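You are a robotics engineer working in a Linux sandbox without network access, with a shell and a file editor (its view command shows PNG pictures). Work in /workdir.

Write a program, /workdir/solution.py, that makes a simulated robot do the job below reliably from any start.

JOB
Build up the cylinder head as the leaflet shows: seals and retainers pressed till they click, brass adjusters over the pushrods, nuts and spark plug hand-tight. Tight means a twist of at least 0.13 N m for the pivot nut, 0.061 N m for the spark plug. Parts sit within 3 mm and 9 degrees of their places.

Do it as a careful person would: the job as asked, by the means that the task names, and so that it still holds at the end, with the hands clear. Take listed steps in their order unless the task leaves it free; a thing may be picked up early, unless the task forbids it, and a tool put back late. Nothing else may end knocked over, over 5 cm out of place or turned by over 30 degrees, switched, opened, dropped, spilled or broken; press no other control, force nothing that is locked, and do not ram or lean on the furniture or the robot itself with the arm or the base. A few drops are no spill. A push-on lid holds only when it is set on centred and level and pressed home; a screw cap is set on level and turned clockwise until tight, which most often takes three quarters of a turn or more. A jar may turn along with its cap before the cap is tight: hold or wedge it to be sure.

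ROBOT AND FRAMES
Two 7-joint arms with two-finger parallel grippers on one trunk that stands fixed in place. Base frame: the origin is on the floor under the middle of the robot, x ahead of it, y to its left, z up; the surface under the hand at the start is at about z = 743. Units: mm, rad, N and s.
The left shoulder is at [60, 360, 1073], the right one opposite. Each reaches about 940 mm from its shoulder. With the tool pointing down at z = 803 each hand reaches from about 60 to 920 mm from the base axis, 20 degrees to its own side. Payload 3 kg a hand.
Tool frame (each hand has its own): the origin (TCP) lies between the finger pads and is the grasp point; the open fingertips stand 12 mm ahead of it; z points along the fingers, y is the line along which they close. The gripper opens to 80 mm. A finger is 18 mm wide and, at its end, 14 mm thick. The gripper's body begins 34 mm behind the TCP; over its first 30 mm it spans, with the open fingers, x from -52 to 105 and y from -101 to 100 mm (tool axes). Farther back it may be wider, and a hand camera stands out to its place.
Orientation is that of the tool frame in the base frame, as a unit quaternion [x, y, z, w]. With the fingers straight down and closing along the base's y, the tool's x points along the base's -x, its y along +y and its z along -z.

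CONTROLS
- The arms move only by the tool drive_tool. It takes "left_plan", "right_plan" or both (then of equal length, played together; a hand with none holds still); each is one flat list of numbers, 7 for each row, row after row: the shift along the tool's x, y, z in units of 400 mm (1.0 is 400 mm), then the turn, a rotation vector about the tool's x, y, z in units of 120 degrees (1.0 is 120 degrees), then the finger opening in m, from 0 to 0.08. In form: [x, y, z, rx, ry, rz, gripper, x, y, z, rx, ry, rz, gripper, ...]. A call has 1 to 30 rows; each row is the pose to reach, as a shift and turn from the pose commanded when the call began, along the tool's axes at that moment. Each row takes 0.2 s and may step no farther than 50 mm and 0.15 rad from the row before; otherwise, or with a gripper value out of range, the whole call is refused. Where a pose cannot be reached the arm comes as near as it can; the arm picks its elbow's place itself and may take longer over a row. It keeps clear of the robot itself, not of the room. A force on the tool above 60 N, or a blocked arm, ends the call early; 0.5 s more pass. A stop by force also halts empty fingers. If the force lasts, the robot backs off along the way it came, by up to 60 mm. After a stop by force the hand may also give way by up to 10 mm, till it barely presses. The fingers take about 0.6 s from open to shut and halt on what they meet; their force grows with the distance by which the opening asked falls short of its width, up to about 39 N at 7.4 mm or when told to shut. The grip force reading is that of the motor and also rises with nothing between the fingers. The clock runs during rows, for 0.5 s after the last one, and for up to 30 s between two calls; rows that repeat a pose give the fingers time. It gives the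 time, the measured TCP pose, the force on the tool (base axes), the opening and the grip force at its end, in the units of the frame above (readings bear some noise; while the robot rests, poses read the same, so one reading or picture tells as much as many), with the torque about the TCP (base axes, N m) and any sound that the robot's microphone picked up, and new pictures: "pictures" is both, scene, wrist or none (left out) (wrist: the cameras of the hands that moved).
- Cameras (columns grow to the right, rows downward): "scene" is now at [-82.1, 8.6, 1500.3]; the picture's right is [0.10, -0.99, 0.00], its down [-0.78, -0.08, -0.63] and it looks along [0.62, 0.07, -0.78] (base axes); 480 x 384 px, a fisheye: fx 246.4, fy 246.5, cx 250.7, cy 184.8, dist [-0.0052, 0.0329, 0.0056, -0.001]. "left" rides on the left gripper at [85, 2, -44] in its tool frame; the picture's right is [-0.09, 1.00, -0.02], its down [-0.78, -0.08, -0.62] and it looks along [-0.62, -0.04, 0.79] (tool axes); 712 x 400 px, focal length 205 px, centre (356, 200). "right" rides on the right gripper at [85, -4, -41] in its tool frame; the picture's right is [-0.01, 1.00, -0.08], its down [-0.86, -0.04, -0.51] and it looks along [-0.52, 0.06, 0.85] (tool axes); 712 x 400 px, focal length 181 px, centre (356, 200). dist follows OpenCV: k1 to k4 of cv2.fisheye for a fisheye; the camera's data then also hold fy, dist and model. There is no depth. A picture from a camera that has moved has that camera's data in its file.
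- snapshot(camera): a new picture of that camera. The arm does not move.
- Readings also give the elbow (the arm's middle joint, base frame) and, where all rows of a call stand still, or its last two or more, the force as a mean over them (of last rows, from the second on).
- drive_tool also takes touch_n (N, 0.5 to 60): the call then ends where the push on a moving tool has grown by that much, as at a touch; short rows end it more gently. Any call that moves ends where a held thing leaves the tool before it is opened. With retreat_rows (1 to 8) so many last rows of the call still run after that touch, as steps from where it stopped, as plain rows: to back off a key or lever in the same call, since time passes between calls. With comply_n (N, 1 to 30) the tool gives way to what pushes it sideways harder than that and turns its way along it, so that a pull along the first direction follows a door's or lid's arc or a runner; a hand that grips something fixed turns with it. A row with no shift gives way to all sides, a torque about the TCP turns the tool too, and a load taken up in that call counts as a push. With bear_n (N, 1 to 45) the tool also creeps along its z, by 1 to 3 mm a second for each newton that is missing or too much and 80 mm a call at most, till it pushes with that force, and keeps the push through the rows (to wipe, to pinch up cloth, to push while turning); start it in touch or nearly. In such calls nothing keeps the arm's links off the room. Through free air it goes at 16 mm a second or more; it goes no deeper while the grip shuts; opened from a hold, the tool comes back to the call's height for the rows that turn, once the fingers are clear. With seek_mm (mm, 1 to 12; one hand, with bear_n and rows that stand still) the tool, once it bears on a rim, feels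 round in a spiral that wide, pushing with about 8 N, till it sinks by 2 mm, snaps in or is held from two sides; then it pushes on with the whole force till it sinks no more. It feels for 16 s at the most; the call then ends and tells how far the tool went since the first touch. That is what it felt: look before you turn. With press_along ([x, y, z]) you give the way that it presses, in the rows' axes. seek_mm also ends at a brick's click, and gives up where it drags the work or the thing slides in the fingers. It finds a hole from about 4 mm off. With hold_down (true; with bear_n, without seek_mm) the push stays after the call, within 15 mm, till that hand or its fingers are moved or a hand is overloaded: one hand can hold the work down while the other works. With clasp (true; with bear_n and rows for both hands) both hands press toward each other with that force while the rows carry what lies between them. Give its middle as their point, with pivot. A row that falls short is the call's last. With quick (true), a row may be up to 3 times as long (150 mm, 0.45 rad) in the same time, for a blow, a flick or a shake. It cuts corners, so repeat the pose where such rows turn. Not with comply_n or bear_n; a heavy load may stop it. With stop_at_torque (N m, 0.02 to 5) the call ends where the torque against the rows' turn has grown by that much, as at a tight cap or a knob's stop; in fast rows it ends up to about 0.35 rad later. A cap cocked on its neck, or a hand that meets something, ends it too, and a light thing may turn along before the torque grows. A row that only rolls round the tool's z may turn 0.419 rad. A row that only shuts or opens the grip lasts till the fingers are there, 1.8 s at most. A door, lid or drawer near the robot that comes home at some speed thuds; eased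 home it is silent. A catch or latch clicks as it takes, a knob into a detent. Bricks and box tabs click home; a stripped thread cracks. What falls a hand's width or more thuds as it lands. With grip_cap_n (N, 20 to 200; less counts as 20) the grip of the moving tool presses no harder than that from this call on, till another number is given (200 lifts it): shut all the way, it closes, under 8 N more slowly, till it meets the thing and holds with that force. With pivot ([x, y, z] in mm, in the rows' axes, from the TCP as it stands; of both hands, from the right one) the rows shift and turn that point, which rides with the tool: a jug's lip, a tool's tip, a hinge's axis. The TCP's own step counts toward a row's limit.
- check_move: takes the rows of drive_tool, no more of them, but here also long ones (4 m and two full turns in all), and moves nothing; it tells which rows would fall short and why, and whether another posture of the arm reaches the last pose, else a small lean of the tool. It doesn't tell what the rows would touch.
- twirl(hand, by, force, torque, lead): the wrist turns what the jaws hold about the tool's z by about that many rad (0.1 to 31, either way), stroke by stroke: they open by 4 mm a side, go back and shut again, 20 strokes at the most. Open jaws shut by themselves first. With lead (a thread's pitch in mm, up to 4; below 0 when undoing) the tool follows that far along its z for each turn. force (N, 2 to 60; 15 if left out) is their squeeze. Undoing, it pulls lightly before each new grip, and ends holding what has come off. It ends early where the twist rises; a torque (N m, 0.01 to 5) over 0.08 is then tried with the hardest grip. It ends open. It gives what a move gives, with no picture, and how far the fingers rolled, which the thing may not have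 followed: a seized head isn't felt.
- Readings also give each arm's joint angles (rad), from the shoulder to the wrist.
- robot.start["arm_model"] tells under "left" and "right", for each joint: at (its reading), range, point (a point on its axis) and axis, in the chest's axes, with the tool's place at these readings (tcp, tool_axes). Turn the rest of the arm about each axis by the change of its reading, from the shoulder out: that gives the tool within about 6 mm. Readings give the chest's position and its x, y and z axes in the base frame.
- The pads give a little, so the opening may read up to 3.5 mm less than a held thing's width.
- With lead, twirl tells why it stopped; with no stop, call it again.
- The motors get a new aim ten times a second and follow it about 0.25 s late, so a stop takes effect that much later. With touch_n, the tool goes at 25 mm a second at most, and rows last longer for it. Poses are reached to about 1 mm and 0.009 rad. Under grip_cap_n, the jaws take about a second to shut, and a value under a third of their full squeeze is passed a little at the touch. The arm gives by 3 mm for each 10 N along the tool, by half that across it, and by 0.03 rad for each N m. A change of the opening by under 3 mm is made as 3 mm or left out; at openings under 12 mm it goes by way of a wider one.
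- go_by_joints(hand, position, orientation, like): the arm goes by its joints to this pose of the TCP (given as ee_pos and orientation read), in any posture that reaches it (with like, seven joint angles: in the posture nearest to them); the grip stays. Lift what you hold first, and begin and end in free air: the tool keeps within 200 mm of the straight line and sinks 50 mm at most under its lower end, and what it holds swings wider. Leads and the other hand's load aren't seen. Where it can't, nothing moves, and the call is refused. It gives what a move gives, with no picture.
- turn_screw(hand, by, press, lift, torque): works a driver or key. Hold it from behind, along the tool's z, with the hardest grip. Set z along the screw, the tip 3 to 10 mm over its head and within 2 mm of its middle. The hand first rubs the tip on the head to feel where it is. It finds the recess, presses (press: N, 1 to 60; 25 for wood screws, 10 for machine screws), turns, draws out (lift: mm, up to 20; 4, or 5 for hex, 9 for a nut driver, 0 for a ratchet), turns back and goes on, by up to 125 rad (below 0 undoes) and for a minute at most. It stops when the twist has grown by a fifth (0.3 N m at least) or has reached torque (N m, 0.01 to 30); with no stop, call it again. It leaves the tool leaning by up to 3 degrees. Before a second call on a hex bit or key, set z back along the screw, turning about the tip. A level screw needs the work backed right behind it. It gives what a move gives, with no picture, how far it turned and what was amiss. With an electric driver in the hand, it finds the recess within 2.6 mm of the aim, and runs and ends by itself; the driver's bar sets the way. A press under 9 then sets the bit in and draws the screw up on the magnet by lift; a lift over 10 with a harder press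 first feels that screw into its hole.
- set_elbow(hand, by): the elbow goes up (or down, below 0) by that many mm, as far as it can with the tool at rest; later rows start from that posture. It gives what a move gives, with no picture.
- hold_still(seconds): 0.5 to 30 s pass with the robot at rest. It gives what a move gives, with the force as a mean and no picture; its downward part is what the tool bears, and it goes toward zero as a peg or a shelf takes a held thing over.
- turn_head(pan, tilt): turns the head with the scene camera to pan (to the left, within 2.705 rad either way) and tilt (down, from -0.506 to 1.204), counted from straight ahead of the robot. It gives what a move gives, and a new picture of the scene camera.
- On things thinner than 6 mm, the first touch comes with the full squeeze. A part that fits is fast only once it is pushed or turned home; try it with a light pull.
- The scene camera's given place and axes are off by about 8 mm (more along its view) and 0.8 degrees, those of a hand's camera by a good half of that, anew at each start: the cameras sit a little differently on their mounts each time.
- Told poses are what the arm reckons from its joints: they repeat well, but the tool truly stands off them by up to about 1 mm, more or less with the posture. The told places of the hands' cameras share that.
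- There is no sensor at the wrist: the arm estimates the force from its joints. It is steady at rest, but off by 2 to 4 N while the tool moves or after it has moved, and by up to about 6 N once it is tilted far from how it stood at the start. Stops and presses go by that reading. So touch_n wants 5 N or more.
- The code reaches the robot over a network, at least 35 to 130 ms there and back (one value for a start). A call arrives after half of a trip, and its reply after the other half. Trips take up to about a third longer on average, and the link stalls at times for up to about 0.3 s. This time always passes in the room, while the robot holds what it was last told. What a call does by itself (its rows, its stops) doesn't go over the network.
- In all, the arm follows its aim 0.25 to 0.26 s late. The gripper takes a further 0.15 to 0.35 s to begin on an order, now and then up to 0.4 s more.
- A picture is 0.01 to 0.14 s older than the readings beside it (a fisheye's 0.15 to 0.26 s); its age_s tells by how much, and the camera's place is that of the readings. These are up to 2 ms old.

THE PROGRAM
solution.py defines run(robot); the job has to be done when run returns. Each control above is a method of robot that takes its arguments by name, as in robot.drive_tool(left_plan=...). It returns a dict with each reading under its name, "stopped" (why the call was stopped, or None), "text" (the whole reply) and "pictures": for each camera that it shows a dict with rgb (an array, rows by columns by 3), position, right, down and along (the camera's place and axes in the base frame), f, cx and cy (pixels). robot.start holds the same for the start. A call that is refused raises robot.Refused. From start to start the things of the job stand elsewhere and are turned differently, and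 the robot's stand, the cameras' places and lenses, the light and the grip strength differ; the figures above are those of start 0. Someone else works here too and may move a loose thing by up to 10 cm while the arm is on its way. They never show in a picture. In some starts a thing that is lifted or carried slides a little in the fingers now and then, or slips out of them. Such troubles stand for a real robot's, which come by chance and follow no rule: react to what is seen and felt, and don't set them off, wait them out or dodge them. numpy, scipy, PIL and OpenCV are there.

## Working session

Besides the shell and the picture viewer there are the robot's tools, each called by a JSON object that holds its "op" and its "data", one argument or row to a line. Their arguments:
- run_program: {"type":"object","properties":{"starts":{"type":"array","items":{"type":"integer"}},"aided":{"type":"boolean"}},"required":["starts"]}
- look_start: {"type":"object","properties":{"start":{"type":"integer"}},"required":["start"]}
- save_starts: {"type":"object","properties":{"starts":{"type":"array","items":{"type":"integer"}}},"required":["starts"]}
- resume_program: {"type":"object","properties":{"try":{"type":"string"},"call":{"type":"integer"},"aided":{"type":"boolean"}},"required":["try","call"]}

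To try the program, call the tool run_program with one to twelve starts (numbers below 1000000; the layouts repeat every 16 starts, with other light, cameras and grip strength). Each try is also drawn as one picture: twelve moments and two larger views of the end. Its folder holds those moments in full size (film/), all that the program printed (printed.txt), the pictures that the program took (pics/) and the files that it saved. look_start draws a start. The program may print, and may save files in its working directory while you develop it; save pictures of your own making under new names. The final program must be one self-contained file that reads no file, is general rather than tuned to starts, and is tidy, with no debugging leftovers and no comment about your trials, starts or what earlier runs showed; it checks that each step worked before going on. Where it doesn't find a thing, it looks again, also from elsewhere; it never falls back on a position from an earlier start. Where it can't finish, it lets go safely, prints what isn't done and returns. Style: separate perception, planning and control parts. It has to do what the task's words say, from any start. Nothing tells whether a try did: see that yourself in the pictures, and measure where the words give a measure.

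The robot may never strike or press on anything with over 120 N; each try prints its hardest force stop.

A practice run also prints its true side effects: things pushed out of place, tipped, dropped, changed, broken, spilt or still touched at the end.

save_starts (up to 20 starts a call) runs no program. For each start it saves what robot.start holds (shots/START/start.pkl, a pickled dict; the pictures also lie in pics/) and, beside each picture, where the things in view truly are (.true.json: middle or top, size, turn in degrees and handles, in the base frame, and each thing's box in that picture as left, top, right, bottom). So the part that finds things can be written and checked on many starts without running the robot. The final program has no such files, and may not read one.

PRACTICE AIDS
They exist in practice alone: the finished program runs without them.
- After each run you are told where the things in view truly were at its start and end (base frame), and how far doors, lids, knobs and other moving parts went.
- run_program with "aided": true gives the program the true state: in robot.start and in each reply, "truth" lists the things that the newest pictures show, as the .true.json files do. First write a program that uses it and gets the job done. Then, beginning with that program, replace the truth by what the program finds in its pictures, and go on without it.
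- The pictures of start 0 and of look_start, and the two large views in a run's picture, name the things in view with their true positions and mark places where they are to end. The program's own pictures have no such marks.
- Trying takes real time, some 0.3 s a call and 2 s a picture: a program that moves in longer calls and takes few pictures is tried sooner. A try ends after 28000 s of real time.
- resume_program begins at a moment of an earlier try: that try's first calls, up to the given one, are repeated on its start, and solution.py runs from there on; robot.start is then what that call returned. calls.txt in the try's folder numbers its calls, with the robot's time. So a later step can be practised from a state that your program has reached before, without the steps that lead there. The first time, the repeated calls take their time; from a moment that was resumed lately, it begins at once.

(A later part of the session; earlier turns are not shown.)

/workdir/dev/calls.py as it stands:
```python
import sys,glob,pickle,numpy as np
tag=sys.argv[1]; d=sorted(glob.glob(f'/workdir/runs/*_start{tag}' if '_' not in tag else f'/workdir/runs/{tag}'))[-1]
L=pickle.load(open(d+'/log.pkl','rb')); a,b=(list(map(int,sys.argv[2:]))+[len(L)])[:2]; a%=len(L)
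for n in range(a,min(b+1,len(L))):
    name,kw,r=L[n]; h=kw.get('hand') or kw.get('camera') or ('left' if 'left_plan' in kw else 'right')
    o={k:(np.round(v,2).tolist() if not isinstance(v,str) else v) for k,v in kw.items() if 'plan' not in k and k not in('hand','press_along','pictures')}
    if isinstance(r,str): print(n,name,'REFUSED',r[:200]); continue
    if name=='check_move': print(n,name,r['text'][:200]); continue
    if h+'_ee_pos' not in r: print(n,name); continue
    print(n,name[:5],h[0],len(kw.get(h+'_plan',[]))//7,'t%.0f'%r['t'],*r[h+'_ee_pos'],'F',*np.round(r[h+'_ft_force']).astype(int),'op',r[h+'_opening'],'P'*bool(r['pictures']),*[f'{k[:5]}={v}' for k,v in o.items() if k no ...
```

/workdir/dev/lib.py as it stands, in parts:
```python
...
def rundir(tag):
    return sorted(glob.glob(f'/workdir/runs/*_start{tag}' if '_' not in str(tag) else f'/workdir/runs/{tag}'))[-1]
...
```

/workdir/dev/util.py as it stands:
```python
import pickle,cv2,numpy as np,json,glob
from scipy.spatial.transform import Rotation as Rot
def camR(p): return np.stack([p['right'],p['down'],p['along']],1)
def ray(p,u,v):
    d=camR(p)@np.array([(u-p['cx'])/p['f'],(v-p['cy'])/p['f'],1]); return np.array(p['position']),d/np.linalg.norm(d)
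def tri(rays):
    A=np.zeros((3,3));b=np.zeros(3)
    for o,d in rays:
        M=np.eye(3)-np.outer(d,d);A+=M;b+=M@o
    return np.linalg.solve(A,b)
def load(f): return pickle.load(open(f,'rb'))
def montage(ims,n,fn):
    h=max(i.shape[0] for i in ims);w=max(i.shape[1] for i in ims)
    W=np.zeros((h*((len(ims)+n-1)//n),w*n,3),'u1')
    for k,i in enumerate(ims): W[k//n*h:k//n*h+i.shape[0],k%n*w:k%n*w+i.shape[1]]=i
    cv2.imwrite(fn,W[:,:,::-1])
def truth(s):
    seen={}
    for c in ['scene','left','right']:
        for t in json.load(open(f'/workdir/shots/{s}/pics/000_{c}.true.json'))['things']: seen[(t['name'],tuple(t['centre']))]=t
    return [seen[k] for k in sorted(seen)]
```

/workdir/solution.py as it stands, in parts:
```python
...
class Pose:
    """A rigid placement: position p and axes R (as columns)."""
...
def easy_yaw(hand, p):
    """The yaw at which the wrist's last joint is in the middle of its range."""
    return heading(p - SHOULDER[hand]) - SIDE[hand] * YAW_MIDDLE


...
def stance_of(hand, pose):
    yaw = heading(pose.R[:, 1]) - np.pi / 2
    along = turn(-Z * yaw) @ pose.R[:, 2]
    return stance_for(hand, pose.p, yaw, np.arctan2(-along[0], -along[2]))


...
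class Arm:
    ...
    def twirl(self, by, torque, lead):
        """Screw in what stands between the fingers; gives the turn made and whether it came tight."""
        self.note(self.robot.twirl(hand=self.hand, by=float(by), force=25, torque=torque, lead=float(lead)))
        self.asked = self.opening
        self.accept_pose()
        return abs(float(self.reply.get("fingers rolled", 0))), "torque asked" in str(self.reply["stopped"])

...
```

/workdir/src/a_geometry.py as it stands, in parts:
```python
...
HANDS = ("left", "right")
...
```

```bash
cd /workdir; python3 dev/calls.py 10 16 40; python3 dev/calls.py 10 152 161;  python3 - <<'E'
import sys; sys.path.insert(0,'dev')
from lib import *
for s,h,ns in ((4,'right',range(185,199)),(8,'left',range(181,191))):
    L=load(rundir(s)+'/log.pkl')
    for n in ns:
        r=L[n][2]; st=stance_of(h,Pose(r[h+'_ee_pos'],Rotation.from_quat(r[h+'_orientation']).as_matrix()))
        print(n,L[n][0][:5],round(st.yaw-easy_yaw(h,st.p),2),np.round(r[h+'_joint angles'],2),r.get(h+" joints allow a turn about the tool's z of"),r.get('strokes'))
    print(max(e[2].get(h+'_gripper_force',0) for e in L))
print([ (j['range']) for j in L[0][2]['arm_model']['left']['joints']] if 'joints' in L[0][2]['arm_model']['left'] else L[0][2]['arm_model']['left'])
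E
cat > dev/e9.py <<'E'
def run(robot):
    for tq in (0.065,0.08,0.095,0.11,0.125,0.14):
        r=robot.twirl(hand='right',by=1.5,force=25,torque=tq,lead=0.1); print(tq,r['t'],r['stopped'],r.get('fingers rolled'),r.get('strokes'))
    print(r['text'][-400:])
    for tq in (0.11,0.14):
        r=robot.twirl(hand='right',by=1.5,force=60,torque=tq,lead=0.1); print(tq,r['t'],r['stopped'],r.get('fingers rolled'),r.get('strokes'))
    r=robot.drive_tool(right_plan=[0,0,0,0,0,0,0]*3); print(r['right_torque'],r['right_gripper_force'])
    for i in range(4):
        r=robot.drive_tool(right_plan=[0,0,0,0,0,0.03,0,0,0,0,0,0,0.06,0]); print(r['right_torque'])
    r=robot.drive_tool(right_plan=[0,0,0,0,0,0,0.025]*3); print(r['right_torque'])
E
cp dev/e9.py solution.py
```

```text
16 drive r 8 t59 457.3 106.5 809.1 F 0 0 1 op 30.4 P   
17 drive r 11 t62 456.5 106.4 758.3 F 0 -1 -1 op 30.4 P   
18 drive r 2 t64 456.5 106.3 758.3 F 0 -1 -1 op 10.9 P   
19 drive r 19 t68 552.9 -80.8 898.6 F 2 0 0 op 10.9 P   
20 drive r 3 t70 553.1 -80.1 886.4 F 1 -1 1 op 10.9 P   
21 drive r 4 t71 552.9 -81.0 883.1 F 1 -1 0 op 10.9    
22 drive r 14 t74 552.9 -80.8 845.2 F 1 0 0 op 10.9  TOUCH  
23 drive r 2 t76 552.9 -80.8 845.2 F 1 0 0 op 20.3    
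24 drive r 5 t78 553.3 -81.5 907.6 F 0 0 0 op 20.3    
25 drive r 4 t79 553.6 -80.9 880.3 F 1 1 0 op 10.1    
26 drive r 9 t81 554.1 -80.7 850.4 F 1 0 1 op 10.1  TOUCH  
27 drive r 1 t82 553.8 -80.6 850.3 F 1 -1 7 op 10.1    
28 drive r 1 t83 554.2 -80.6 850.2 F 0 0 13 op 10.1    
29 drive r 1 t84 554.4 -80.5 850.0 F -3 -4 20 op 9.8    
30 drive r 1 t84 554.2 -80.7 848.9 F -3 -2 24 op 10.1   snap 
31 drive r 3 t86 554.3 -80.7 849.1 F -1 0 3 op 10.1    
32 drive r 6 t88 553.6 -80.6 906.7 F 0 0 -2 op 10.1 P   
33 check_move every row is in reach
34 drive r 13 t91 458.9 39.3 806.7 F 0 0 0 op 31.2 P   
35 drive r 11 t94 457.9 38.4 756.7 F 1 0 0 op 31.2 P   
36 drive r 2 t96 457.8 38.6 756.8 F 1 0 0 op 11.3 P   
37 drive r 18 t100 549.7 -123.6 896.7 F 1 1 0 op 11.3 P   
38 drive r 3 t101 549.5 -123.8 884.8 F 0 0 0 op 11.3 P   
39 drive r 4 t102 549.4 -123.7 881.9 F 0 0 0 op 11.3    
40 drive r 14 t106 549.9 -124.4 843.8 F 0 1 1 op 11.3  TOUCH  
152 drive l 14 t339 521.2 258.0 806.7 F -1 1 1 op 32.8 P   
153 drive l 11 t342 519.8 257.8 756.1 F -2 -2 3 op 32.8 P   
154 drive l 2 t343 519.6 257.7 756.9 F 0 -1 3 op 13.3 P   
155 drive l 21 t348 575.4 -70.8 915.8 F -1 -1 2 op 13.3 P   
156 drive l 13 t352 421.5 -11.9 772.4 F 0 -1 3 op 13.3    
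157 drive l 8 t354 422.6 -12.0 756.1 F 0 -1 3 op 13.3  TOUCH  
158 drive l 1 t355 422.8 -12.1 758.2 F -1 0 2 op 13.3    
159 drive l 2 t356 422.9 -12.1 758.1 F -1 -1 2 op 25.4    
160 drive l 4 t358 422.4 -11.9 799.3 F 0 -1 0 op 25.4    
161 drive l 24 t363 328.0 539.3 1112.1 F -1 -1 1 op 25.4    
185 drive -0.86 [ 1.42  1.09 -1.13  2.1   2.57  0.51 -1.64] [4.363, -2.618] None
186 drive 0.0 [ 1.2   0.98 -1.2   1.8   1.02  1.13 -1.36] [3.491, -2.793] None
187 drive 0.0 [ 1.18  1.01 -1.16  1.81  1.06  1.1  -1.38] [3.491, -3.316] None
188 twirl 3.12 [ 0.9   0.7  -0.77  1.86  0.63  0.85  1.98] None 5
189 drive 2.76 [ 1.25  1.24 -1.35  1.8   1.29  1.29  2.07] [0.0, -6.283] None
190 twirl -0.42 [ 0.43  0.55 -0.24  1.88  0.17  0.74 -0.47] None 6
191 drive -0.0 [ 0.35  0.53 -0.15  1.88  0.11  0.74 -0.86] [3.316, -3.316] None
192 twirl -0.03 [ 0.12  0.53  0.1   1.88 -0.06  0.73 -0.72] None 6
193 drive 0.0 [ 0.12  0.53  0.09  1.88 -0.08  0.73 -0.73] [3.316, -3.316] None
194 twirl -0.02 [ 0.05  0.54  0.17  1.88 -0.13  0.73 -0.68] None 7
195 drive 0.0 [ 0.04  0.54  0.18  1.88 -0.14  0.74 -0.7 ] [3.316, -3.316] None
196 twirl 0.98 [-0.15  0.56  0.39  1.88 -0.28  0.75 -1.59] None 8
197 drive 0.0 [ 0.02  0.54  0.2   1.88 -0.15  0.73 -0.69] [3.316, -3.316] None
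198 twirl -0.0 [ 0.02  0.54  0.21  1.88 -0.16  0.73 -0.68] None 7
51.8
181 drive 0.0 [ 0.39  0.9   0.22  1.12 -0.19  1.15 -0.7 ] [3.142, -2.967] None
182 drive 0.0 [ 0.39  0.93  0.22  1.13 -0.2   1.1  -0.7 ] [3.142, -2.967] None
183 twirl -0.0 [ 0.4   0.94  0.19  1.12 -0.16  1.11 -0.72] None 6
184 drive -0.0 [ 0.4   0.92  0.19  1.14 -0.17  1.09 -0.71] [3.142, -2.967] None
185 twirl -0.0 [ 0.4   0.92  0.19  1.15 -0.16  1.07 -0.72] None 6
186 drive -0.0 [ 0.41  0.92  0.18  1.14 -0.16  1.1  -0.72] [3.142, -2.967] None
187 twirl -0.0 [ 0.4   0.94  0.18  1.11 -0.15  1.11 -0.73] None 6
188 drive -0.0 [ 0.41  0.93  0.18  1.13 -0.16  1.09 -0.72] [3.142, -2.967] None
189 twirl -0.12 [ 0.4   0.94  0.2   1.12 -0.19  1.11 -0.82] None 6
190 drive -0.12 [ 0.4   0.92  0.2   1.12 -0.19  1.12 -0.82] [2.967, -3.142] None
63.8
{'at': [0.21764, 0.28885, 0.09756, 1.73172, -0.03159, 1.12277, 0.32498], 'range': [[-2.86234, 2.86234], [-1.72788, 1.72788], [-2.86234, 2.86234], [0.10472, 3.03687], [-2.86234, 2.86234], [-0.57596, 3.12414], [-3.64774, 2.07694]], 'point': [[60.0, 360.0, 0.0], [60.0, 360.0, 0.0], [147.9, 340.6, 302.9], [223.0, 315.7, 279.5], [585.7, 196.3, 187.4], [585.7, 196.3, 187.4], [669.0, 168.3, 80.4]], 'axis': [[0.0, 0.0, -1.0], [0.216, 0.9764, 0.0], [-0.2781, 0.0615, -0.9586], [0.3062, 0.9516, -0.0278], [-0.8541, 0.2875, 0.4334], [0.3194, 0.9476, 0.0007], [0.0, -0.0007, 1.0]], 'slides': [False, False, False, False, False, False, False], 'tcp': [669.1, 168.4, -19.6], 'tool_axes': [[-1.0, 0.0, 0.0], [0.0, 1.0, 0.0007], [0.0, 0.0007, -1.0]]}
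```

{"op": "resume_program", "data": {
  "try": "014_start4",
  "call": 198
}}

```text
start 4: the program ran to its end; ended at 1353 s after 14 calls; force stops 0; side effects: the hand isn't clear of vg plug; picture: runs/015_start4/film.png
truly, at the start (base frame, mm): valve spring middle [726.0, -303.0, 754.0], turned 171.0 degrees; pushrod middle [709.0, -360.0, 788.0], turned 96.0 degrees; rocker arm middle [493.0, -186.0, 750.0], turned -139.0 degrees; valve spring middle [507.0, -106.0, 754.0], turned 97.0 degrees; pushrod middle [698.0, -429.0, 788.0], turned 83.0 degrees; rocker arm middle [500.0, -459.0, 750.0], turned -145.0 degrees; spring retainer middle [623.0, 58.0, 745.0], turned -110.0 degrees; pivot nut middle [552.0, -84.0, 748.0], turned 31.0 degrees; stem seal middle [459.0, -344.0, 747.0], turned -128.0 degrees; spring retainer middle [593.0, -564.0, 745.0], turned -14.0 degrees; pivot nut middle [558.0, 10.0, 748.0], turned -115.0 degrees; spark plug middle [470.0, -270.0, 751.0], turned -9.0 degrees
truly, at the end (base frame, mm): valve spring middle [669.0, -133.0, 831.0], turned 61.0 degrees; pushrod middle [713.0, -180.0, 814.0], turned 99.0 degrees; rocker arm middle [693.0, -136.0, 862.0], turned -97.0 degrees; valve spring middle [665.0, -173.0, 831.0], turned 97.0 degrees; pushrod middle [717.0, -139.0, 814.0], turned 89.0 degrees; rocker arm middle [688.0, -177.0, 862.0], turned -97.0 degrees; spring retainer middle [670.0, -133.0, 848.0], turned -110.0 degrees; pivot nut middle [689.0, -177.0, 870.0], turned 31.0 degrees; stem seal middle [670.0, -133.0, 828.0], turned -128.0 degrees; spring retainer middle [665.0, -174.0, 848.0], turned -15.0 degrees; pivot nut middle [694.0, -136.0, 870.0], turned -88.0 degrees;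 spark plug middle [682.0, -227.0, 839.0], turned 161.0 degrees; leaflet middle [924.0, -167.0, 866.0], turned -104.0 degrees
0.065 1247.4 the twist at the wrist rose to the torque asked for 0.035 2
0.08 1259.5 the twist at the wrist rose to the torque asked for 0.035 2
0.095 1273.2 the twist at the wrist rose to the torque asked for 0.524 2
0.11 1281.9 None 1.501 2
0.125 1297.2 None 1.501 2
0.14 1319.3 None 1.501 2
.8, 1.6, 0.2]
right_mean force: [2.0, 1.8, 0.24]
right_torque: [-0.22, 0.24, -0.03]
right_opening: 18.1
right_gripper_force: 0.0
right_joint angles: [0.36, 0.534, -0.159, 1.885, 0.112, 0.728, 1.164]
right_elbow: [280.8, -291.0, 1304.0]
chest position: [0.1, -0.0, 1073.0]
chest axes: [[1.0, 0.0, 0.0], [0.0, 1.0, 0.0], [0.0, 0.0, 1.0]]
head pan, tilt: [-0.415, 0.787]
fingers rolled: 1.501
strokes: 2
0.11 1331.9 the twist at the wrist rose to the torque asked for 0.035 2
0.14 1346.1 the twist at the wrist rose to the torque asked for 0.454 2
[-0.3, 0.19, 0.08] 51.1
[-0.1, 0.09, 0.08]
[-0.33, 0.19, 0.07]
[-0.27, 0.13, -0.12]
[-0.16, 0.1, 0.05]
[-0.18, 0.08, -0.03]
```

```bash
cd /workdir; python3 dev/calls.py 10 41 53;  python3 - <<'E'
import sys; sys.path.insert(0,'dev')
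from lib import *
L=load(rundir(10)+'/log.pkl')
print(L[155][2]['text'][:420]); print(L[155][2]['text'][-330:]); print(L[154][2]['left_joint angles']); print(np.reshape(L[155][1]['left_plan'],(-1,7))[:,:6]*[400,400,400,120,120,120])
E
```

```text
41 drive r 2 t107 549.9 -124.4 843.7 F -1 0 0 op 20.3    
42 drive r 5 t109 548.9 -124.9 907.1 F -1 -1 -2 op 20.3    
43 drive r 4 t110 550.6 -124.2 880.7 F 0 1 0 op 8.6    
44 drive r 9 t112 550.9 -124.0 860.9 F 1 0 1 op 8.6  TOUCH  
45 drive r 4 t114 551.0 -125.0 907.0 F 2 0 -1 op 8.6    
46 drive r 4 t115 550.8 -124.2 880.8 F 1 -1 0 op 8.6    
47 drive r 9 t118 551.3 -124.8 850.2 F 0 1 0 op 8.6  TOUCH  
48 drive r 1 t119 551.5 -124.7 850.1 F -2 0 7 op 8.6    
49 drive r 1 t120 551.6 -124.7 850.1 F -2 -2 13 op 8.6    
50 drive r 1 t120 551.6 -124.7 850.0 F -5 -3 20 op 8.6    
51 drive r 1 t121 551.8 -124.7 849.9 F -7 -5 27 op 8.6    
52 drive r 1 t122 551.8 -124.7 849.9 F -6 -4 33 op 8.6    
53 drive r 1 t122 551.8 -124.7 849.8 F -7 -5 40 op 8.6    
t: 348.1
left_ee_pos: [575.4, -70.8, 915.8]
left_orientation: [0.045, 0.999, 0.001, 0.001]
left_ft_force: [-0.7, -0.6, 1.7]
left_torque: [0.02, -0.15, -0.14]
left_opening: 13.3
left_gripper_force: 52.3
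left_joint angles: [2.859, -1.435, -1.574, 1.616, -1.436, 1.562, 1.243]
left_elbow: [383.9, 367.8, 1116.1]
left hand out of reach, approached as far as the arm can: row 20 (row 20: joint 1 at its end (1 is at the shoul
_gripper_force: 0.1
right_joint angles: [0.66, -1.321, -0.845, 2.564, -0.822, 1.71, 0.241]
right_elbow: [-133.1, -588.1, 1204.0]
left joints allow a turn about the tool's z of: [4.887, -0.698]
chest position: [0.2, 0.1, 1073.0]
chest axes: [[1.0, 0.0, -0.0001], [0.0, 1.0, 0.0], [0.0001, 0.0, 1.0]]
head pan, tilt: [-0.033, 0.709]
[2.382, -0.733, -2.316, 2.346, -1.159, 0.567, 0.595]
[[   0.005   -0.109  -12.172   -0.007   -0.034    0.012]
 [   0.019   -0.112  -36.304   -0.007   -0.034    0.012]
 [   0.026   -0.113  -48.37    -0.007   -0.034    0.012]
 [  -7.928  -12.065  -48.373   -0.007   -0.029   -0.802]
 [ -23.838  -35.967  -48.379   -0.006   -0.018   -2.43 ]
 [ -47.701  -71.821  -48.389   -0.004   -0.003   -4.872]
 [ -71.565 -107.675  -48.398   -0.002    0.012   -7.314]
 [ -87.474 -131.578  -48.405   -0.       0.022   -8.942]
 [ -95.429 -143.529  -48.408    0.001    0.027   -9.756]
 [ -95.421 -143.531  -60.701    0.001    0.027   -9.756]
 [ -95.407 -143.534  -85.286    0.001    0.027   -9.756]
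 [ -95.385 -143.538 -122.164    0.001    0.027   -9.756]
 [ -95.371 -143.542 -146.749    0.001    0.027   -9.756]
 [ -95.364 -143.543 -159.042    0.001    0.027   -9.756]
 [-103.318 -155.494 -159.045    0.002    0.032  -10.57 ]
 [-119.227 -179.397 -159.051    0.005    0.042  -12.198]
 [-143.091 -215.251 -159.061    0.009    0.057  -14.64 ]
 [-166.955 -251.105 -159.071    0.014    0.072  -17.082]
 [-182.864 -275.008 -159.077    0.018    0.082  -18.71 ]
 [-190.819 -286.959 -159.08     0.02     0.087  -19.524]
 [-190.819 -286.959 -159.08     0.02     0.087  -19.524]]
```

```bash
cd /workdir; python3 - <<'E'
import sys; sys.path.insert(0,'dev')
from lib import *
for s in ('014_start10','014_start4'):
  L=load(rundir(s)+'/log.pkl')
  for h in HANDS:
    o=[];last=None
    for n,(a,kw,r) in enumerate(L):
        if h+'_plan' in kw and a=='drive_tool':
            q=np.array(r[h+'_joint angles'])
            if last is None or abs(q-last)[:3].max()>0.35: o.append('%d:%.1f,%.1f,%.1f'%(n,*q[:3])); last=q
    print(s,h,' '.join(o))
E
```

```text
014_start10 left 2:0.3,-0.4,0.1 3:0.2,0.2,0.0 7:0.6,0.4,0.3 8:0.1,-0.9,-0.5 70:0.7,0.7,-0.2 73:1.2,0.7,-0.5 81:0.8,0.6,-0.3 89:0.5,-1.1,-0.8 152:2.3,-0.6,-2.2 155:2.9,-1.4,-1.6 161:0.8,-1.4,-0.9
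014_start10 right 1:-0.2,-0.8,-0.3 10:-0.0,-0.0,-0.1 13:0.2,-0.3,0.4 14:0.2,0.1,0.5 16:0.4,0.7,0.5 19:0.0,0.3,0.5 35:0.4,0.7,0.4 37:-0.1,0.3,0.5 68:-0.3,-0.8,-0.3 91:-0.1,0.2,-0.2 94:0.4,0.3,0.0 109:0.1,0.4,-0.1 137:-0.0,-0.8,-0.5 141:1.0,0.1,-0.7 142:0.5,0.3,-0.0 144:1.4,0.5,-1.0 150:0.7,-1.3,-0.8 163:1.6,-1.2,-1.9 166:2.4,-1.1,-1.7 180:2.8,-0.8,-2.1 183:2.3,-0.9,-1.8 197:2.3,-1.1,-2.3 198:1.9,-0.6,-2.0 202:2.4,-1.3,-2.3 205:2.1,-0.9,-1.8 220:0.7,-1.4,-0.9
014_start4 left 2:0.5,0.0,-0.1 3:0.4,0.7,-0.2 6:0.9,0.4,-0.1 7:0.9,0.8,-0.1 8:0.3,-1.0,-0.7 34:0.7,1.2,-0.5 37:1.3,1.2,-0.9 42:1.9,0.9,-2.6
014_start4 right 1:-0.3,-0.8,-0.3 9:-0.1,-0.2,-0.1 10:-0.1,0.4,-0.1 13:0.1,-0.1,0.2 14:0.2,0.3,0.2 32:-0.2,-0.8,-0.3 44:0.2,0.5,0.1 52:-0.1,0.7,0.2 55:0.3,0.6,0.1 73:0.6,0.9,0.1 75:0.3,0.5,0.1 84:-0.3,0.5,-0.1 87:0.3,0.5,0.0 125:-0.1,0.4,-0.1 134:0.6,0.6,0.1 144:0.1,0.6,0.3 176:0.2,0.5,-0.1 179:1.4,1.0,-1.2 191:0.3,0.5,-0.1 199:-0.5,-0.8,-0.1
```

```bash
cd /workdir && wc -l src/* && cat dev/mk.sh && cat src/a_geometry.py src/b_models.py
```

```text
  242 src/a_geometry.py
  102 src/b_models.py
  220 src/c_fit.py
  133 src/d_scene.py
  289 src/e_parts.py
   74 src/e_sight.py
  100 src/f_reach.py
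   99 src/g_plan.py
  257 src/g_ways.py
  164 src/h_arm.py
  112 src/i_crew.py
  252 src/j_job.py
 2044 total
#!/bin/bash
cd /workdir; cat src/*.py > solution.py; for f in "$@"; do cat dev/$f.py >> solution.py; done; python3 -m py_compile solution.py; rm -rf __pycache__
import itertools
from collections import Counter
from contextlib import suppress
from dataclasses import dataclass, field, replace
from functools import cache, cached_property

import cv2
import numpy as np
from scipy import ndimage
from scipy.spatial.transform import Rotation

# ======================================================================================
# Geometry
# ======================================================================================

X, Y, Z = np.eye(3)
DOWN = np.diag([-1.0, 1.0, -1.0])
HANDS = ("left", "right")
rad = np.radians
norm = np.linalg.norm


def turn(vector):
    return cv2.Rodrigues(np.asarray(vector, float))[0]


def turn_vector(matrix):
    return Rotation.from_matrix(matrix).as_rotvec()


def unit(v):
    return v / (norm(v, axis=-1, keepdims=True) + 1e-12)


def wrap(angle, period=2 * np.pi):
    return (angle + period / 2) % period - period / 2


def heading(v):
    return np.arctan2(v[1], v[0])


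def shares(length, step):
    return np.linspace(0, 1, int(np.ceil(length / step)) + 1)


def circle(count):
    angles = np.arange(count) * 2 * np.pi / count
    return np.c_[np.cos(angles), np.sin(angles)]


class Pose:
    """A rigid placement: position p and axes R (as columns)."""

    def __init__(self, p=(0, 0, 0), R=None):
        self.p = np.array(p, float)
        self.R = np.eye(3) if R is None else R

    def __matmul__(self, other):
        return Pose(self.p + self.R @ other.p, self.R @ other.R)

    def inverse(self):
        return Pose(-self.R.T @ self.p, self.R.T)

    def apply(self, points):
        return np.asarray(points) @ self.R.T + self.p

    def local(self, points):
        return (np.asarray(points) - self.p) @ self.R

    def shifted(self, by):
        return Pose(self.p + by, self.R)

    def turned(self, vector):
        return Pose(self.p, turn(vector) @ self.R)

    def at_height(self, z):
        return Pose([self.p[0], self.p[1], z], self.R)

    def toward(self, other, share):
        spin = turn_vector(other.R @ self.R.T)
        return Pose(self.p + share * (other.p - self.p), turn(share * spin) @ self.R)


class Solid:
    """An upright convex piece of a model between the heights z0 and z1.

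    edges names what shows in pictures: t(op rim), b(ottom rim), s(ides).
    """

    SKIN = 0.25

    def __init__(self, z0, z1, edges, paint):
        self.z0, self.z1, self.edges, self.paint = z0, z1, edges, paint

    def entry(self, origin, rays, skin=0.0):
        """Ray parameter at which each ray enters the solid shrunk by skin; inf if never."""
        dz = np.where(abs(rays[:, 2]) < 1e-9, 1e-9, rays[:, 2])
        a, b = (self.z0 + skin - origin[2]) / dz, (self.z1 - skin - origin[2]) / dz
        near, far = self.span(origin[:2], rays[:, :2], skin)
        near = np.maximum(near, np.minimum(a, b))
        far = np.minimum(far, np.maximum(a, b))
        return np.where((near < far) & (far > 0), near, np.inf)

    def distance(self, points):
        side = self.side_distance(points[:, :2])
        cap = np.maximum(self.z0 - points[:, 2], points[:, 2] - self.z1)
        outside = np.hypot(np.maximum(side, 0), np.maximum(cap, 0))
        return outside + np.minimum(np.maximum(side, cap), 0)

    def shell(self, step):
        """Points on the solid's surface, about step apart."""
        ring = [a + np.outer(shares(norm(b - a), step)[1:], b - a)
                for a, b in zip(self.corners, np.roll(self.corners, -1, 0))]
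        ring = np.concatenate(ring)
        across = (a + (b - a) * shares(b - a, step) for a, b in zip(ring.min(0), ring.max(0)))
        cap = np.array(list(itertools.product(*across)))
        cap = cap[self.side_distance(cap) < -step / 3]
        levels = [(ring, self.z0 + k * (self.z1 - self.z0)) for k in shares(self.z1 - self.z0, step)]
        levels += [(cap, self.z0), (cap, self.z1)]
        return np.concatenate([np.c_[xy, np.full(len(xy), z)] for xy, z in levels])

    @cached_property
    def hull(self):
        return self.shell(40)

    def uprights(self, corners, step):
        count = min(30, max(1, int((self.z1 - self.z0) / step)))
        z = self.z0 + (self.z1 - self.z0) * (np.arange(count) + 0.5) / count
        points = np.array([[x, y, h] for x, y in corners for h in z])
        return points, np.tile(Z, (len(points), 1))


class Round(Solid):
    """A cylinder; rings are radii of further circles on its top, such as a bore."""

    def __init__(self, r, z0, z1, at=(0, 0), rings=(), edges="tbs", paint="metal"):
        super().__init__(z0, z1, edges, paint)
        self.r, self.at, self.rings = r, np.array(at, float), rings
        self.corners = self.at + r * circle(12)

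    def span(self, origin, rays, skin):
        o = origin - self.at
        a = (rays * rays).sum(1) + 1e-12
        b = rays @ o
        root = np.sqrt(np.maximum(b * b - a * (o @ o - (self.r - skin) ** 2), 0))
        return (-b - root) / a, (-b + root) / a

    def side_distance(self, xy):
        return norm(xy - self.at, axis=1) - self.r

    def lines(self, eye, step):
        circles = [(r, self.z1) for r in self.rings]
        circles += [(self.r, z) for e, z in (("t", self.z1), ("b", self.z0)) if e in self.edges]
        for r, z in circles:
            cos, sin = circle(4 * max(3, int(1.6 * r / step))).T
            yield np.c_[self.at + r * np.c_[cos, sin], 0 * cos + z], np.c_[-sin, cos, 0 * cos]
        away = eye[:2] - self.at
        if "s" in self.edges and norm(away) > 2 * self.r:
            a = heading(away) + np.array([-1, 1]) * np.arccos(self.r / norm(away))
            yield self.uprights(self.at + self.r * np.c_[np.cos(a), np.sin(a)], step)


class Prism(Solid):
    """A prism over a convex outline that runs counter-clockwise."""

    def __init__(self, corners, z0, z1, edges="tbs", paint="metal"):
        super().__init__(z0, z1, edges, paint)
        self.corners = np.array(corners, float)
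        self.sides = np.roll(self.corners, -1, 0) - self.corners
        self.normals = unit(self.sides[:, ::-1] * [1, -1])
        self.offsets = (self.normals * self.corners).sum(1)

    def span(self, origin, rays, skin):
        rate = rays @ self.normals.T
        rate = np.where(abs(rate) < 1e-9, 1e-9, rate)
        t = (self.offsets - skin - self.normals @ origin) / rate
        return np.where(rate < 0, t, -np.inf).max(1), np.where(rate > 0, t, np.inf).min(1)

    def side_distance(self, xy):
        return (xy @ self.normals.T - self.offsets).max(1)

    def lines(self, eye, step):
        for e, z in (("t", self.z1), ("b", self.z0)):
            for corner, side in zip(self.corners, self.sides) if e in self.edges else ():
                count = min(24, max(1, int(norm(side) / step)))
                xy = corner + np.outer((np.arange(count) + 0.75) / (count + 0.5), side)
                yield np.c_[xy, np.full(count, z)], np.tile([*unit(side), 0], (count, 1))
        facing = self.normals @ eye[:2] > self.offsets
        if "s" in self.edges and facing.any():
            yield self.uprights(self.corners[facing != np.roll(facing, 1)], step)


def box(x0, x1, y0, y1, z0, z1, **look):
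    (x0, x1), (y0, y1) = sorted((x0, x1)), sorted((y0, y1))
    return Prism([(x0, y0), (x1, y0), (x1, y1), (x0, y1)], z0, z1, **look)


def hexagon(flats, z0, z1, at=(0, 0), **look):
    """A hexagonal prism with corners on the x axis and flats facing along y."""
    return Prism(circle(6) * flats / np.sqrt(3) + at, z0, z1, **look)


@dataclass
class Body:
    """Solids, scaled and placed."""

    solids: list
    pose: Pose
    scale: float = 1.0

    def place(self, points):
        return self.pose.apply(np.asarray(points) * self.scale)

    def local(self, points):
        return self.pose.local(points) / self.scale

    def entries(self, eye, points, skin=0.0):
        """Per solid, the share of the way from eye to each point at which it is met."""
        origin = self.local(eye)
        rays = self.local(points) - origin
        return np.array([s.entry(origin, rays, skin) for s in self.solids])

    def hides(self, eye, points, skin=Solid.SKIN):
        return (self.entries(eye, points, skin) < 1).any(0)

    def distance(self, points):
        local = self.local(points)
        return np.min([s.distance(local) for s in self.solids], 0) * self.scale

    @cached_property
    def hull(self):
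        return self.place(np.concatenate([s.hull for s in self.solids]))

    def outline(self, eye, step):
        """Model points and tangents on the edges that the body shows to an eye."""
        lines = [line for s in self.solids for line in s.lines(self.local(eye), step)]
        points, tangents = (np.concatenate(part) for part in zip(*lines))
        shown = ~self.hides(eye, self.place(points))
        return points[shown], tangents[shown]


# ======================================================================================
# Models: nominal shapes in mm. The kit's size at hand is measured as one scale factor.
# ======================================================================================

# Head frame: origin on the deck between the studs, x toward the pushrods, z up.
DECK_HEIGHT = 82.6
BOARD_TOP = -64.2
SIDES = (22.0, -22.0)
VALVE_X, PUSHROD_X, PLUG_Y = -26.0, 26.0, -76.0
VALVE_TOP, STUD_TOP, GUIDE_TOP, BOSS_TOP = 39.3, 58.5, 5.5, -0.7

FINGER_TIP = 12.0
PAINTS = ("table", "wood", "metal", "black", "brass", "green", "blue", "white")


def head_solids():
    solids = [
        box(-74.8, 74.8, -130.4, 98.2, -DECK_HEIGHT + 0.5, BOARD_TOP, paint="wood"),
        box(-47, 47, -51, 51, BOARD_TOP, 0, edges=""),
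        box(-62.2, 62.2, -50.6, 67.9, BOARD_TOP + 8, -13.4, edges="t"),
        box(-22.5, 22.5, -94, -50, BOARD_TOP, -20.9, edges=""),
        Round(14.8, -20.9, BOSS_TOP, (0, PLUG_Y), rings=(7.4,), edges="ts"),
    ]
    for y in SIDES:
        valve, stud, guide = (VALVE_X, y), (0, y), (PUSHROD_X, y)
        solids += [
            Round(6.25, 0, 2.8, valve, paint="brass"),
            Round(4.15, 2.8, 26, valve, edges="s"),
            Round(2.7, 26, VALVE_TOP - 0.3, valve, edges="ts"),
            hexagon(10.7, 0, 2.8, stud, edges="b", paint="black"),
            Round(4.73, 2.8, 40, stud, edges="ts", paint="black"),
            Round(2.88, 40, STUD_TOP - 0.5, stud, edges="ts", paint="black"),
            Round(7.45, 0, GUIDE_TOP, guide),
            hexagon(12, 0, 5.3, (1.5 * y, 0), paint="black"),
        ]
    screws = itertools.product((-63.1, 63.1), (-119.2, 87))
    return solids + [Round(3.85, BOARD_TOP, BOARD_TOP + 0.8, at, edges="t") for at in screws]


HEAD = head_solids()

# Rack frame: origin on the table under the block's middle, y along the block.
RACK = [
    box(-18, 18, -75, 75, 2, 32, edges="ts", paint="wood"),
    box(-18, 18, -88, 88, 0, 2, edges="t", paint="wood"),
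    Round(7.6, 31.5, 32, (0, -52), edges="t", paint="black"),
]

# Leaflet frame: origin in the middle of its front foot, x to the rear, y up, z along the foot.
LEAFLET = [Prism([(0, 0), (182, 0), (146, 250), (144, 250)], -198, 198)]
LEAFLET_FACE = [Prism([(0, 0), (1, 0), (145, 250), (144, 250)], -198, 198)]
LEAFLET_FOOT = [Prism([(0, 0), (1, 0), (0.5, 0.5)], -150, 150, edges="s")]

# Part frames: origin in the middle of the underside as fitted, z up; a rocker's adjuster at +x.
SHAPES = {
    "seal": [Round(6.4, 0, 11, rings=(4.5,), paint="green")],
    "spring": [Round(10.4, 0, 27, rings=(7.4,), paint="blue")],
    "retainer": [Round(11, 0, 8.4, rings=(3.2,), paint="brass")],
    "pushrod": [Round(3, 0, 89.5, edges="ts")],
    "rocker": [
        box(-22, 33, -8, 8, 0, 11, paint="black"),
        Prism([(-33, -4.3), (-22, -8), (-22, 8), (-33, 4.3)], 3, 11, paint="black"),
        Round(4, 10.5, 11, edges="t", paint="black"),
        hexagon(9, 11, 15, (26, 0), paint="brass"),
        Round(2, 15, 18, (26, 0), edges="", paint="brass"),
    ],
    "nut": [hexagon(14, 0, 13), Round(3.4, 12.5, 13, edges="t", paint="black")],
    "plug": [
        Round(7, 0, 12, edges="bs", paint="black"),
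        Round(10.3, 12, 20, edges="bs"),
        hexagon(20.6, 20, 30),
        Round(6.5, 30, 61, edges="ts", paint="white"),
        Round(2.9, 61, 70, edges="ts"),
    ],
}


def finger_pads(opening):
    """The dark pads and their white backs, in the tool frame."""
    h = opening / 2
    return [box(-8.75, 8.75, k * (h + a), k * (h + b), -6, 9.5)
            for k in (-1, 1) for a, b in ((0, 9.2), (9.2, 14.3))]


def fingers(opening, tip=FINGER_TIP):
    h = opening / 2
    pieces = ((9, 0, 14.3, -6.5, tip), (10, 8, 21, -15, -6), (11, 11, 27, -35, -15))
    return [box(-w, w, k * (h + a), k * (h + b), z0, z1) for k in (-1, 1) for w, a, b, z0, z1 in pieces]


def hand_screen(opening):
    """What of the hand its own camera has in front of it."""
    return [box(-24, 24, -101, 101, -100, -34), *fingers(opening, 10)]


PALM = [box(-18, 18, -101, 101, -42, -34), box(-20.5, 20.5, -102, 102, -52, -42),
        box(-23, 23, -103, 103, -110, -52), Round(27, -80, -62), Round(32, -110, -80),
        box(-52, -20, -18, 18, -84, -44)]
CAMERA_CASE = box(-15, 15, -14, 14, -28, -2)
WRIST = [Round(46, -120, -110), box(-46, 46, -86, 86, -175, -120), Round(56, -262, -175)]
```

```bash
cd /workdir && cat src/f_reach.py src/g_plan.py
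```

```text
# ======================================================================================
# Planning: stances and reach
# ======================================================================================

SIDE = {"left": 1, "right": -1}
SHOULDER = {hand: np.array([60.0, 360.0 * side, 1073.0]) for hand, side in SIDE.items()}
WRIST_BACK, WRIST_OFFSET, FULL_STRETCH = 207.0, 88.0, 708.0
YAW_MIDDLE, YAW_PLAY = rad(45), rad(155)


def attitude(yaw, tilt):
    return turn(Z * yaw) @ turn(Y * tilt) @ DOWN


@dataclass(frozen=True)
class Stance:
    """A pose of a hand whose fingers close along a level line.

    At yaw 0 the camera is on the robot's side; a positive tilt raises the camera.
    """

    p: np.ndarray
    yaw: float
    tilt: float = 0.0

    @cached_property
    def pose(self):
        return Pose(self.p, attitude(self.yaw, self.tilt))

    def moved(self, by):
        return replace(self, p=self.p + by)

    def at_height(self, z):
        return self.moved(Z * (z - self.p[2]))

    def toward(self, other, share):
        return Stance(self.p + share * (other.p - self.p),
                      self.yaw + share * (other.yaw - self.yaw),
                      self.tilt + share * (other.tilt - self.tilt))

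    def angle_to(self, other):
        return np.hypot(other.yaw - self.yaw, other.tilt - self.tilt)


def easy_yaw(hand, p):
    """The yaw at which the wrist's last joint is in the middle of its range."""
    return heading(p - SHOULDER[hand]) - SIDE[hand] * YAW_MIDDLE


def stance_for(hand, p, yaw, tilt=0.0):
    """The stance with its yaw counted so that the wrist gets there within its range."""
    middle = easy_yaw(hand, p)
    return Stance(np.asarray(p, float), middle + wrap(yaw - middle), tilt)


def stance_of(hand, pose):
    yaw = heading(pose.R[:, 1]) - np.pi / 2
    along = turn(-Z * yaw) @ pose.R[:, 2]
    return stance_for(hand, pose.p, yaw, np.arctan2(-along[0], -along[2]))


def wrist_of(hand, pose):
    along = pose.R[:, 2]
    flange = pose.p - WRIST_BACK * along
    inward = SHOULDER[hand] - flange
    return flange + WRIST_OFFSET * unit(inward - along * (inward @ along))


def stretch(hand, stance):
    return norm(wrist_of(hand, stance.pose) - SHOULDER[hand])


def in_reach(hand, stance, slack=0.0):
    twist = abs(stance.yaw - easy_yaw(hand, stance.p))
    return twist < YAW_PLAY + slack / 100 and 205 - slack < stretch(hand, stance) < FULL_STRETCH + slack


def brought_in_reach(hand, stance):
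    outward = unit((stance.p - SHOULDER[hand]) * [1, 1, 0])
    while stretch(hand, stance) > FULL_STRETCH - 25:
        stance = stance.moved(-10 * outward)
    while stretch(hand, stance) < 240:
        stance = stance.moved(10 * outward)
    return stance


def rest_stance(hand):
    return Stance(np.array([330.0, 540.0 * SIDE[hand], 1110.0]), 0.0)


def survey_stances(hand, head):
    """Stances from which a hand sees its side of the table, and the head from several sides."""
    side, table = SIDE[hand], head.pose.at_height(TABLE_GUESS).p
    looks = [(-190, 300, 240, 0), (50, 330, 310, 0), (40, 120, 310, -90),
             (-100, 90, 240, -45), (-180, 40, 240, 0), (-90, -70, 240, 35)]
    return [brought_in_reach(hand, stance_for(hand, table + head.pose.R @ [x, side * y, z],
                                              heading(head.pose.R[:, 0]) + side * rad(yaw)))
            for x, y, z, yaw in looks]


# ======================================================================================
# Planning: room and routes
# ======================================================================================

SNUG, TIGHT, ROOMY, WIDE = 1, 2, 6, 16
LOW_CARRY = 45.0


class Relief:
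    """The height of whatever stands highest, on a millimetre grid over the bench."""

    HALF = np.array([520, 760])

    def __init__(self, bench, but=None):
        self.frame, self.level, self.grown = bench.head.pose.at_height(0), bench.level, {}
        self.heights = np.full(2 * self.HALF, self.level, np.float32)
        for body in bench.obstacles(but):
            xs, ys = (np.arange(cells.min() - 1, cells.max() + 2) for cells in self.cells(body.hull))
            ground = self.frame.apply(grid(xs - self.HALF[0], ys - self.HALF[1], self.level))
            entry = body.entries(body.pose.at_height(self.level + 1e5).p, ground.reshape(-1, 3)).min(0)
            tops = self.level + 1e5 * (1 - np.minimum(entry, 1)).reshape(len(xs), len(ys))
            self.heights[np.ix_(xs, ys)] = np.maximum(self.heights[np.ix_(xs, ys)], tops)

    def cells(self, points):
        cells = np.rint(self.frame.local(points)[:, :2]).astype(int) + self.HALF
        return tuple(np.clip(cells, 1, 2 * self.HALF - 2).T)

    def headroom(self, points, margin):
        """How far the points could sink before one comes on anything within margin beside it."""
        if margin not in self.grown:
            self.grown[margin] = cv2.dilate(self.heights, np.ones((2 * margin + 1,) * 2, np.uint8))
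        return (points[:, 2] - self.grown[margin][self.cells(points)]).min()


@cache
def finger_points(opening):
    """Points on the fingers, but for their very tips, which may come down to the ground."""
    return np.concatenate([solid.shell(4.5) for solid in fingers(opening, FINGER_TIP - 3)])


def hand_points(camera):
    """Points on the palm, the wrist and the camera with its stalk, in the tool frame."""
    case = camera.apply(CAMERA_CASE.shell(6))
    stalk = np.linspace((35, 0, -92), case.mean(0), 12)[:, None] + 9 * np.r_[np.eye(3), -np.eye(3)]
    shells = [s.shell(6) for s in PALM] + [s.shell(14) for s in WRIST]
    return np.concatenate([case, stalk.reshape(-1, 3), *shells])


def steps_along(way, length=14.0, angle=0.12):
    """Stances along a way, with both its ends."""
    return [way[0]] + [a.toward(b, share) for a, b in zip(way, way[1:])
                       for share in shares(max(norm(b.p - a.p) / length, a.angle_to(b) / angle), 1.0)[1:]]


class Room:
    """Tells how much room a hand and its load have on the bench as it is, but for one part."""

    FOREARM = Round(70, -75, 0).shell(20)

    def __init__(self, bench, cameras, but=None):
        self.relief = Relief(bench, but)
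        self.bodies = {hand: hand_points(camera) for hand, camera in cameras.items()}

    def headrooms(self, hand, stance, opening, margin, held=None):
        pose = stance.pose
        yield self.relief.headroom(pose.apply(finger_points(round(opening))), margin)
        for thinning in (23, 1):
            yield self.relief.headroom(pose.apply(self.bodies[hand][::thinning]), margin) - min(margin, ROOMY)
        yield self.relief.headroom(wrist_of(hand, pose) + self.FOREARM, WIDE)
        if held:
            yield self.relief.headroom(pose.apply(held.shell), margin)

    def admits(self, hand, stance, opening, margin, rise=0.0, held=None):
        """Whether the hand can come straight down to a stance from rise above it."""
        return (all(room >= 0 for room in self.headrooms(hand, stance, opening, margin, held))
                and in_reach(hand, stance) and in_reach(hand, stance.moved(Z * rise)))

    def safe_height(self, hand, stance, opening, held):
        """The lowest height at which the hand may travel through the place of a stance."""
        lowest = stance.pose.apply(held.shell if held else [Z * FINGER_TIP])[:, 2].min()
        spare = min(self.headrooms(hand, stance, opening, WIDE, held)) - WIDE
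        return stance.p[2] - min(spare, lowest - self.relief.level - LOW_CARRY)

    def route(self, hand, a, b, opening, held=None):
        """Stances from a up, across and down to b, or None. A load stays low while it can."""
        middle = a.toward(b, 0.5)
        inward = unit((SHOULDER[hand] - middle.p) * [1, 1, 0])
        for detour in ([], [middle.moved(110 * inward)], [middle.moved(220 * inward)], [middle.moved(-110 * inward)]):
            path = steps_along([a, *detour, b])
            heights = np.array([self.safe_height(hand, s, opening, held) for s in path])
            low, high = max(a.p[2], heights[0] + 2), max(b.p[2], heights.max())
            start = path[max(np.argmax(heights > low) - 2, 0)] if held and not detour else a
            way = [a.at_height(low), start.at_height(low)] * (start is not a)
            way += [start.at_height(max(low, high))] + [s.at_height(high) for s in (*detour, b)]
            if all(in_reach(hand, s, slack=8) for s in steps_along(way)):
                return [*way, b]
        return None
```

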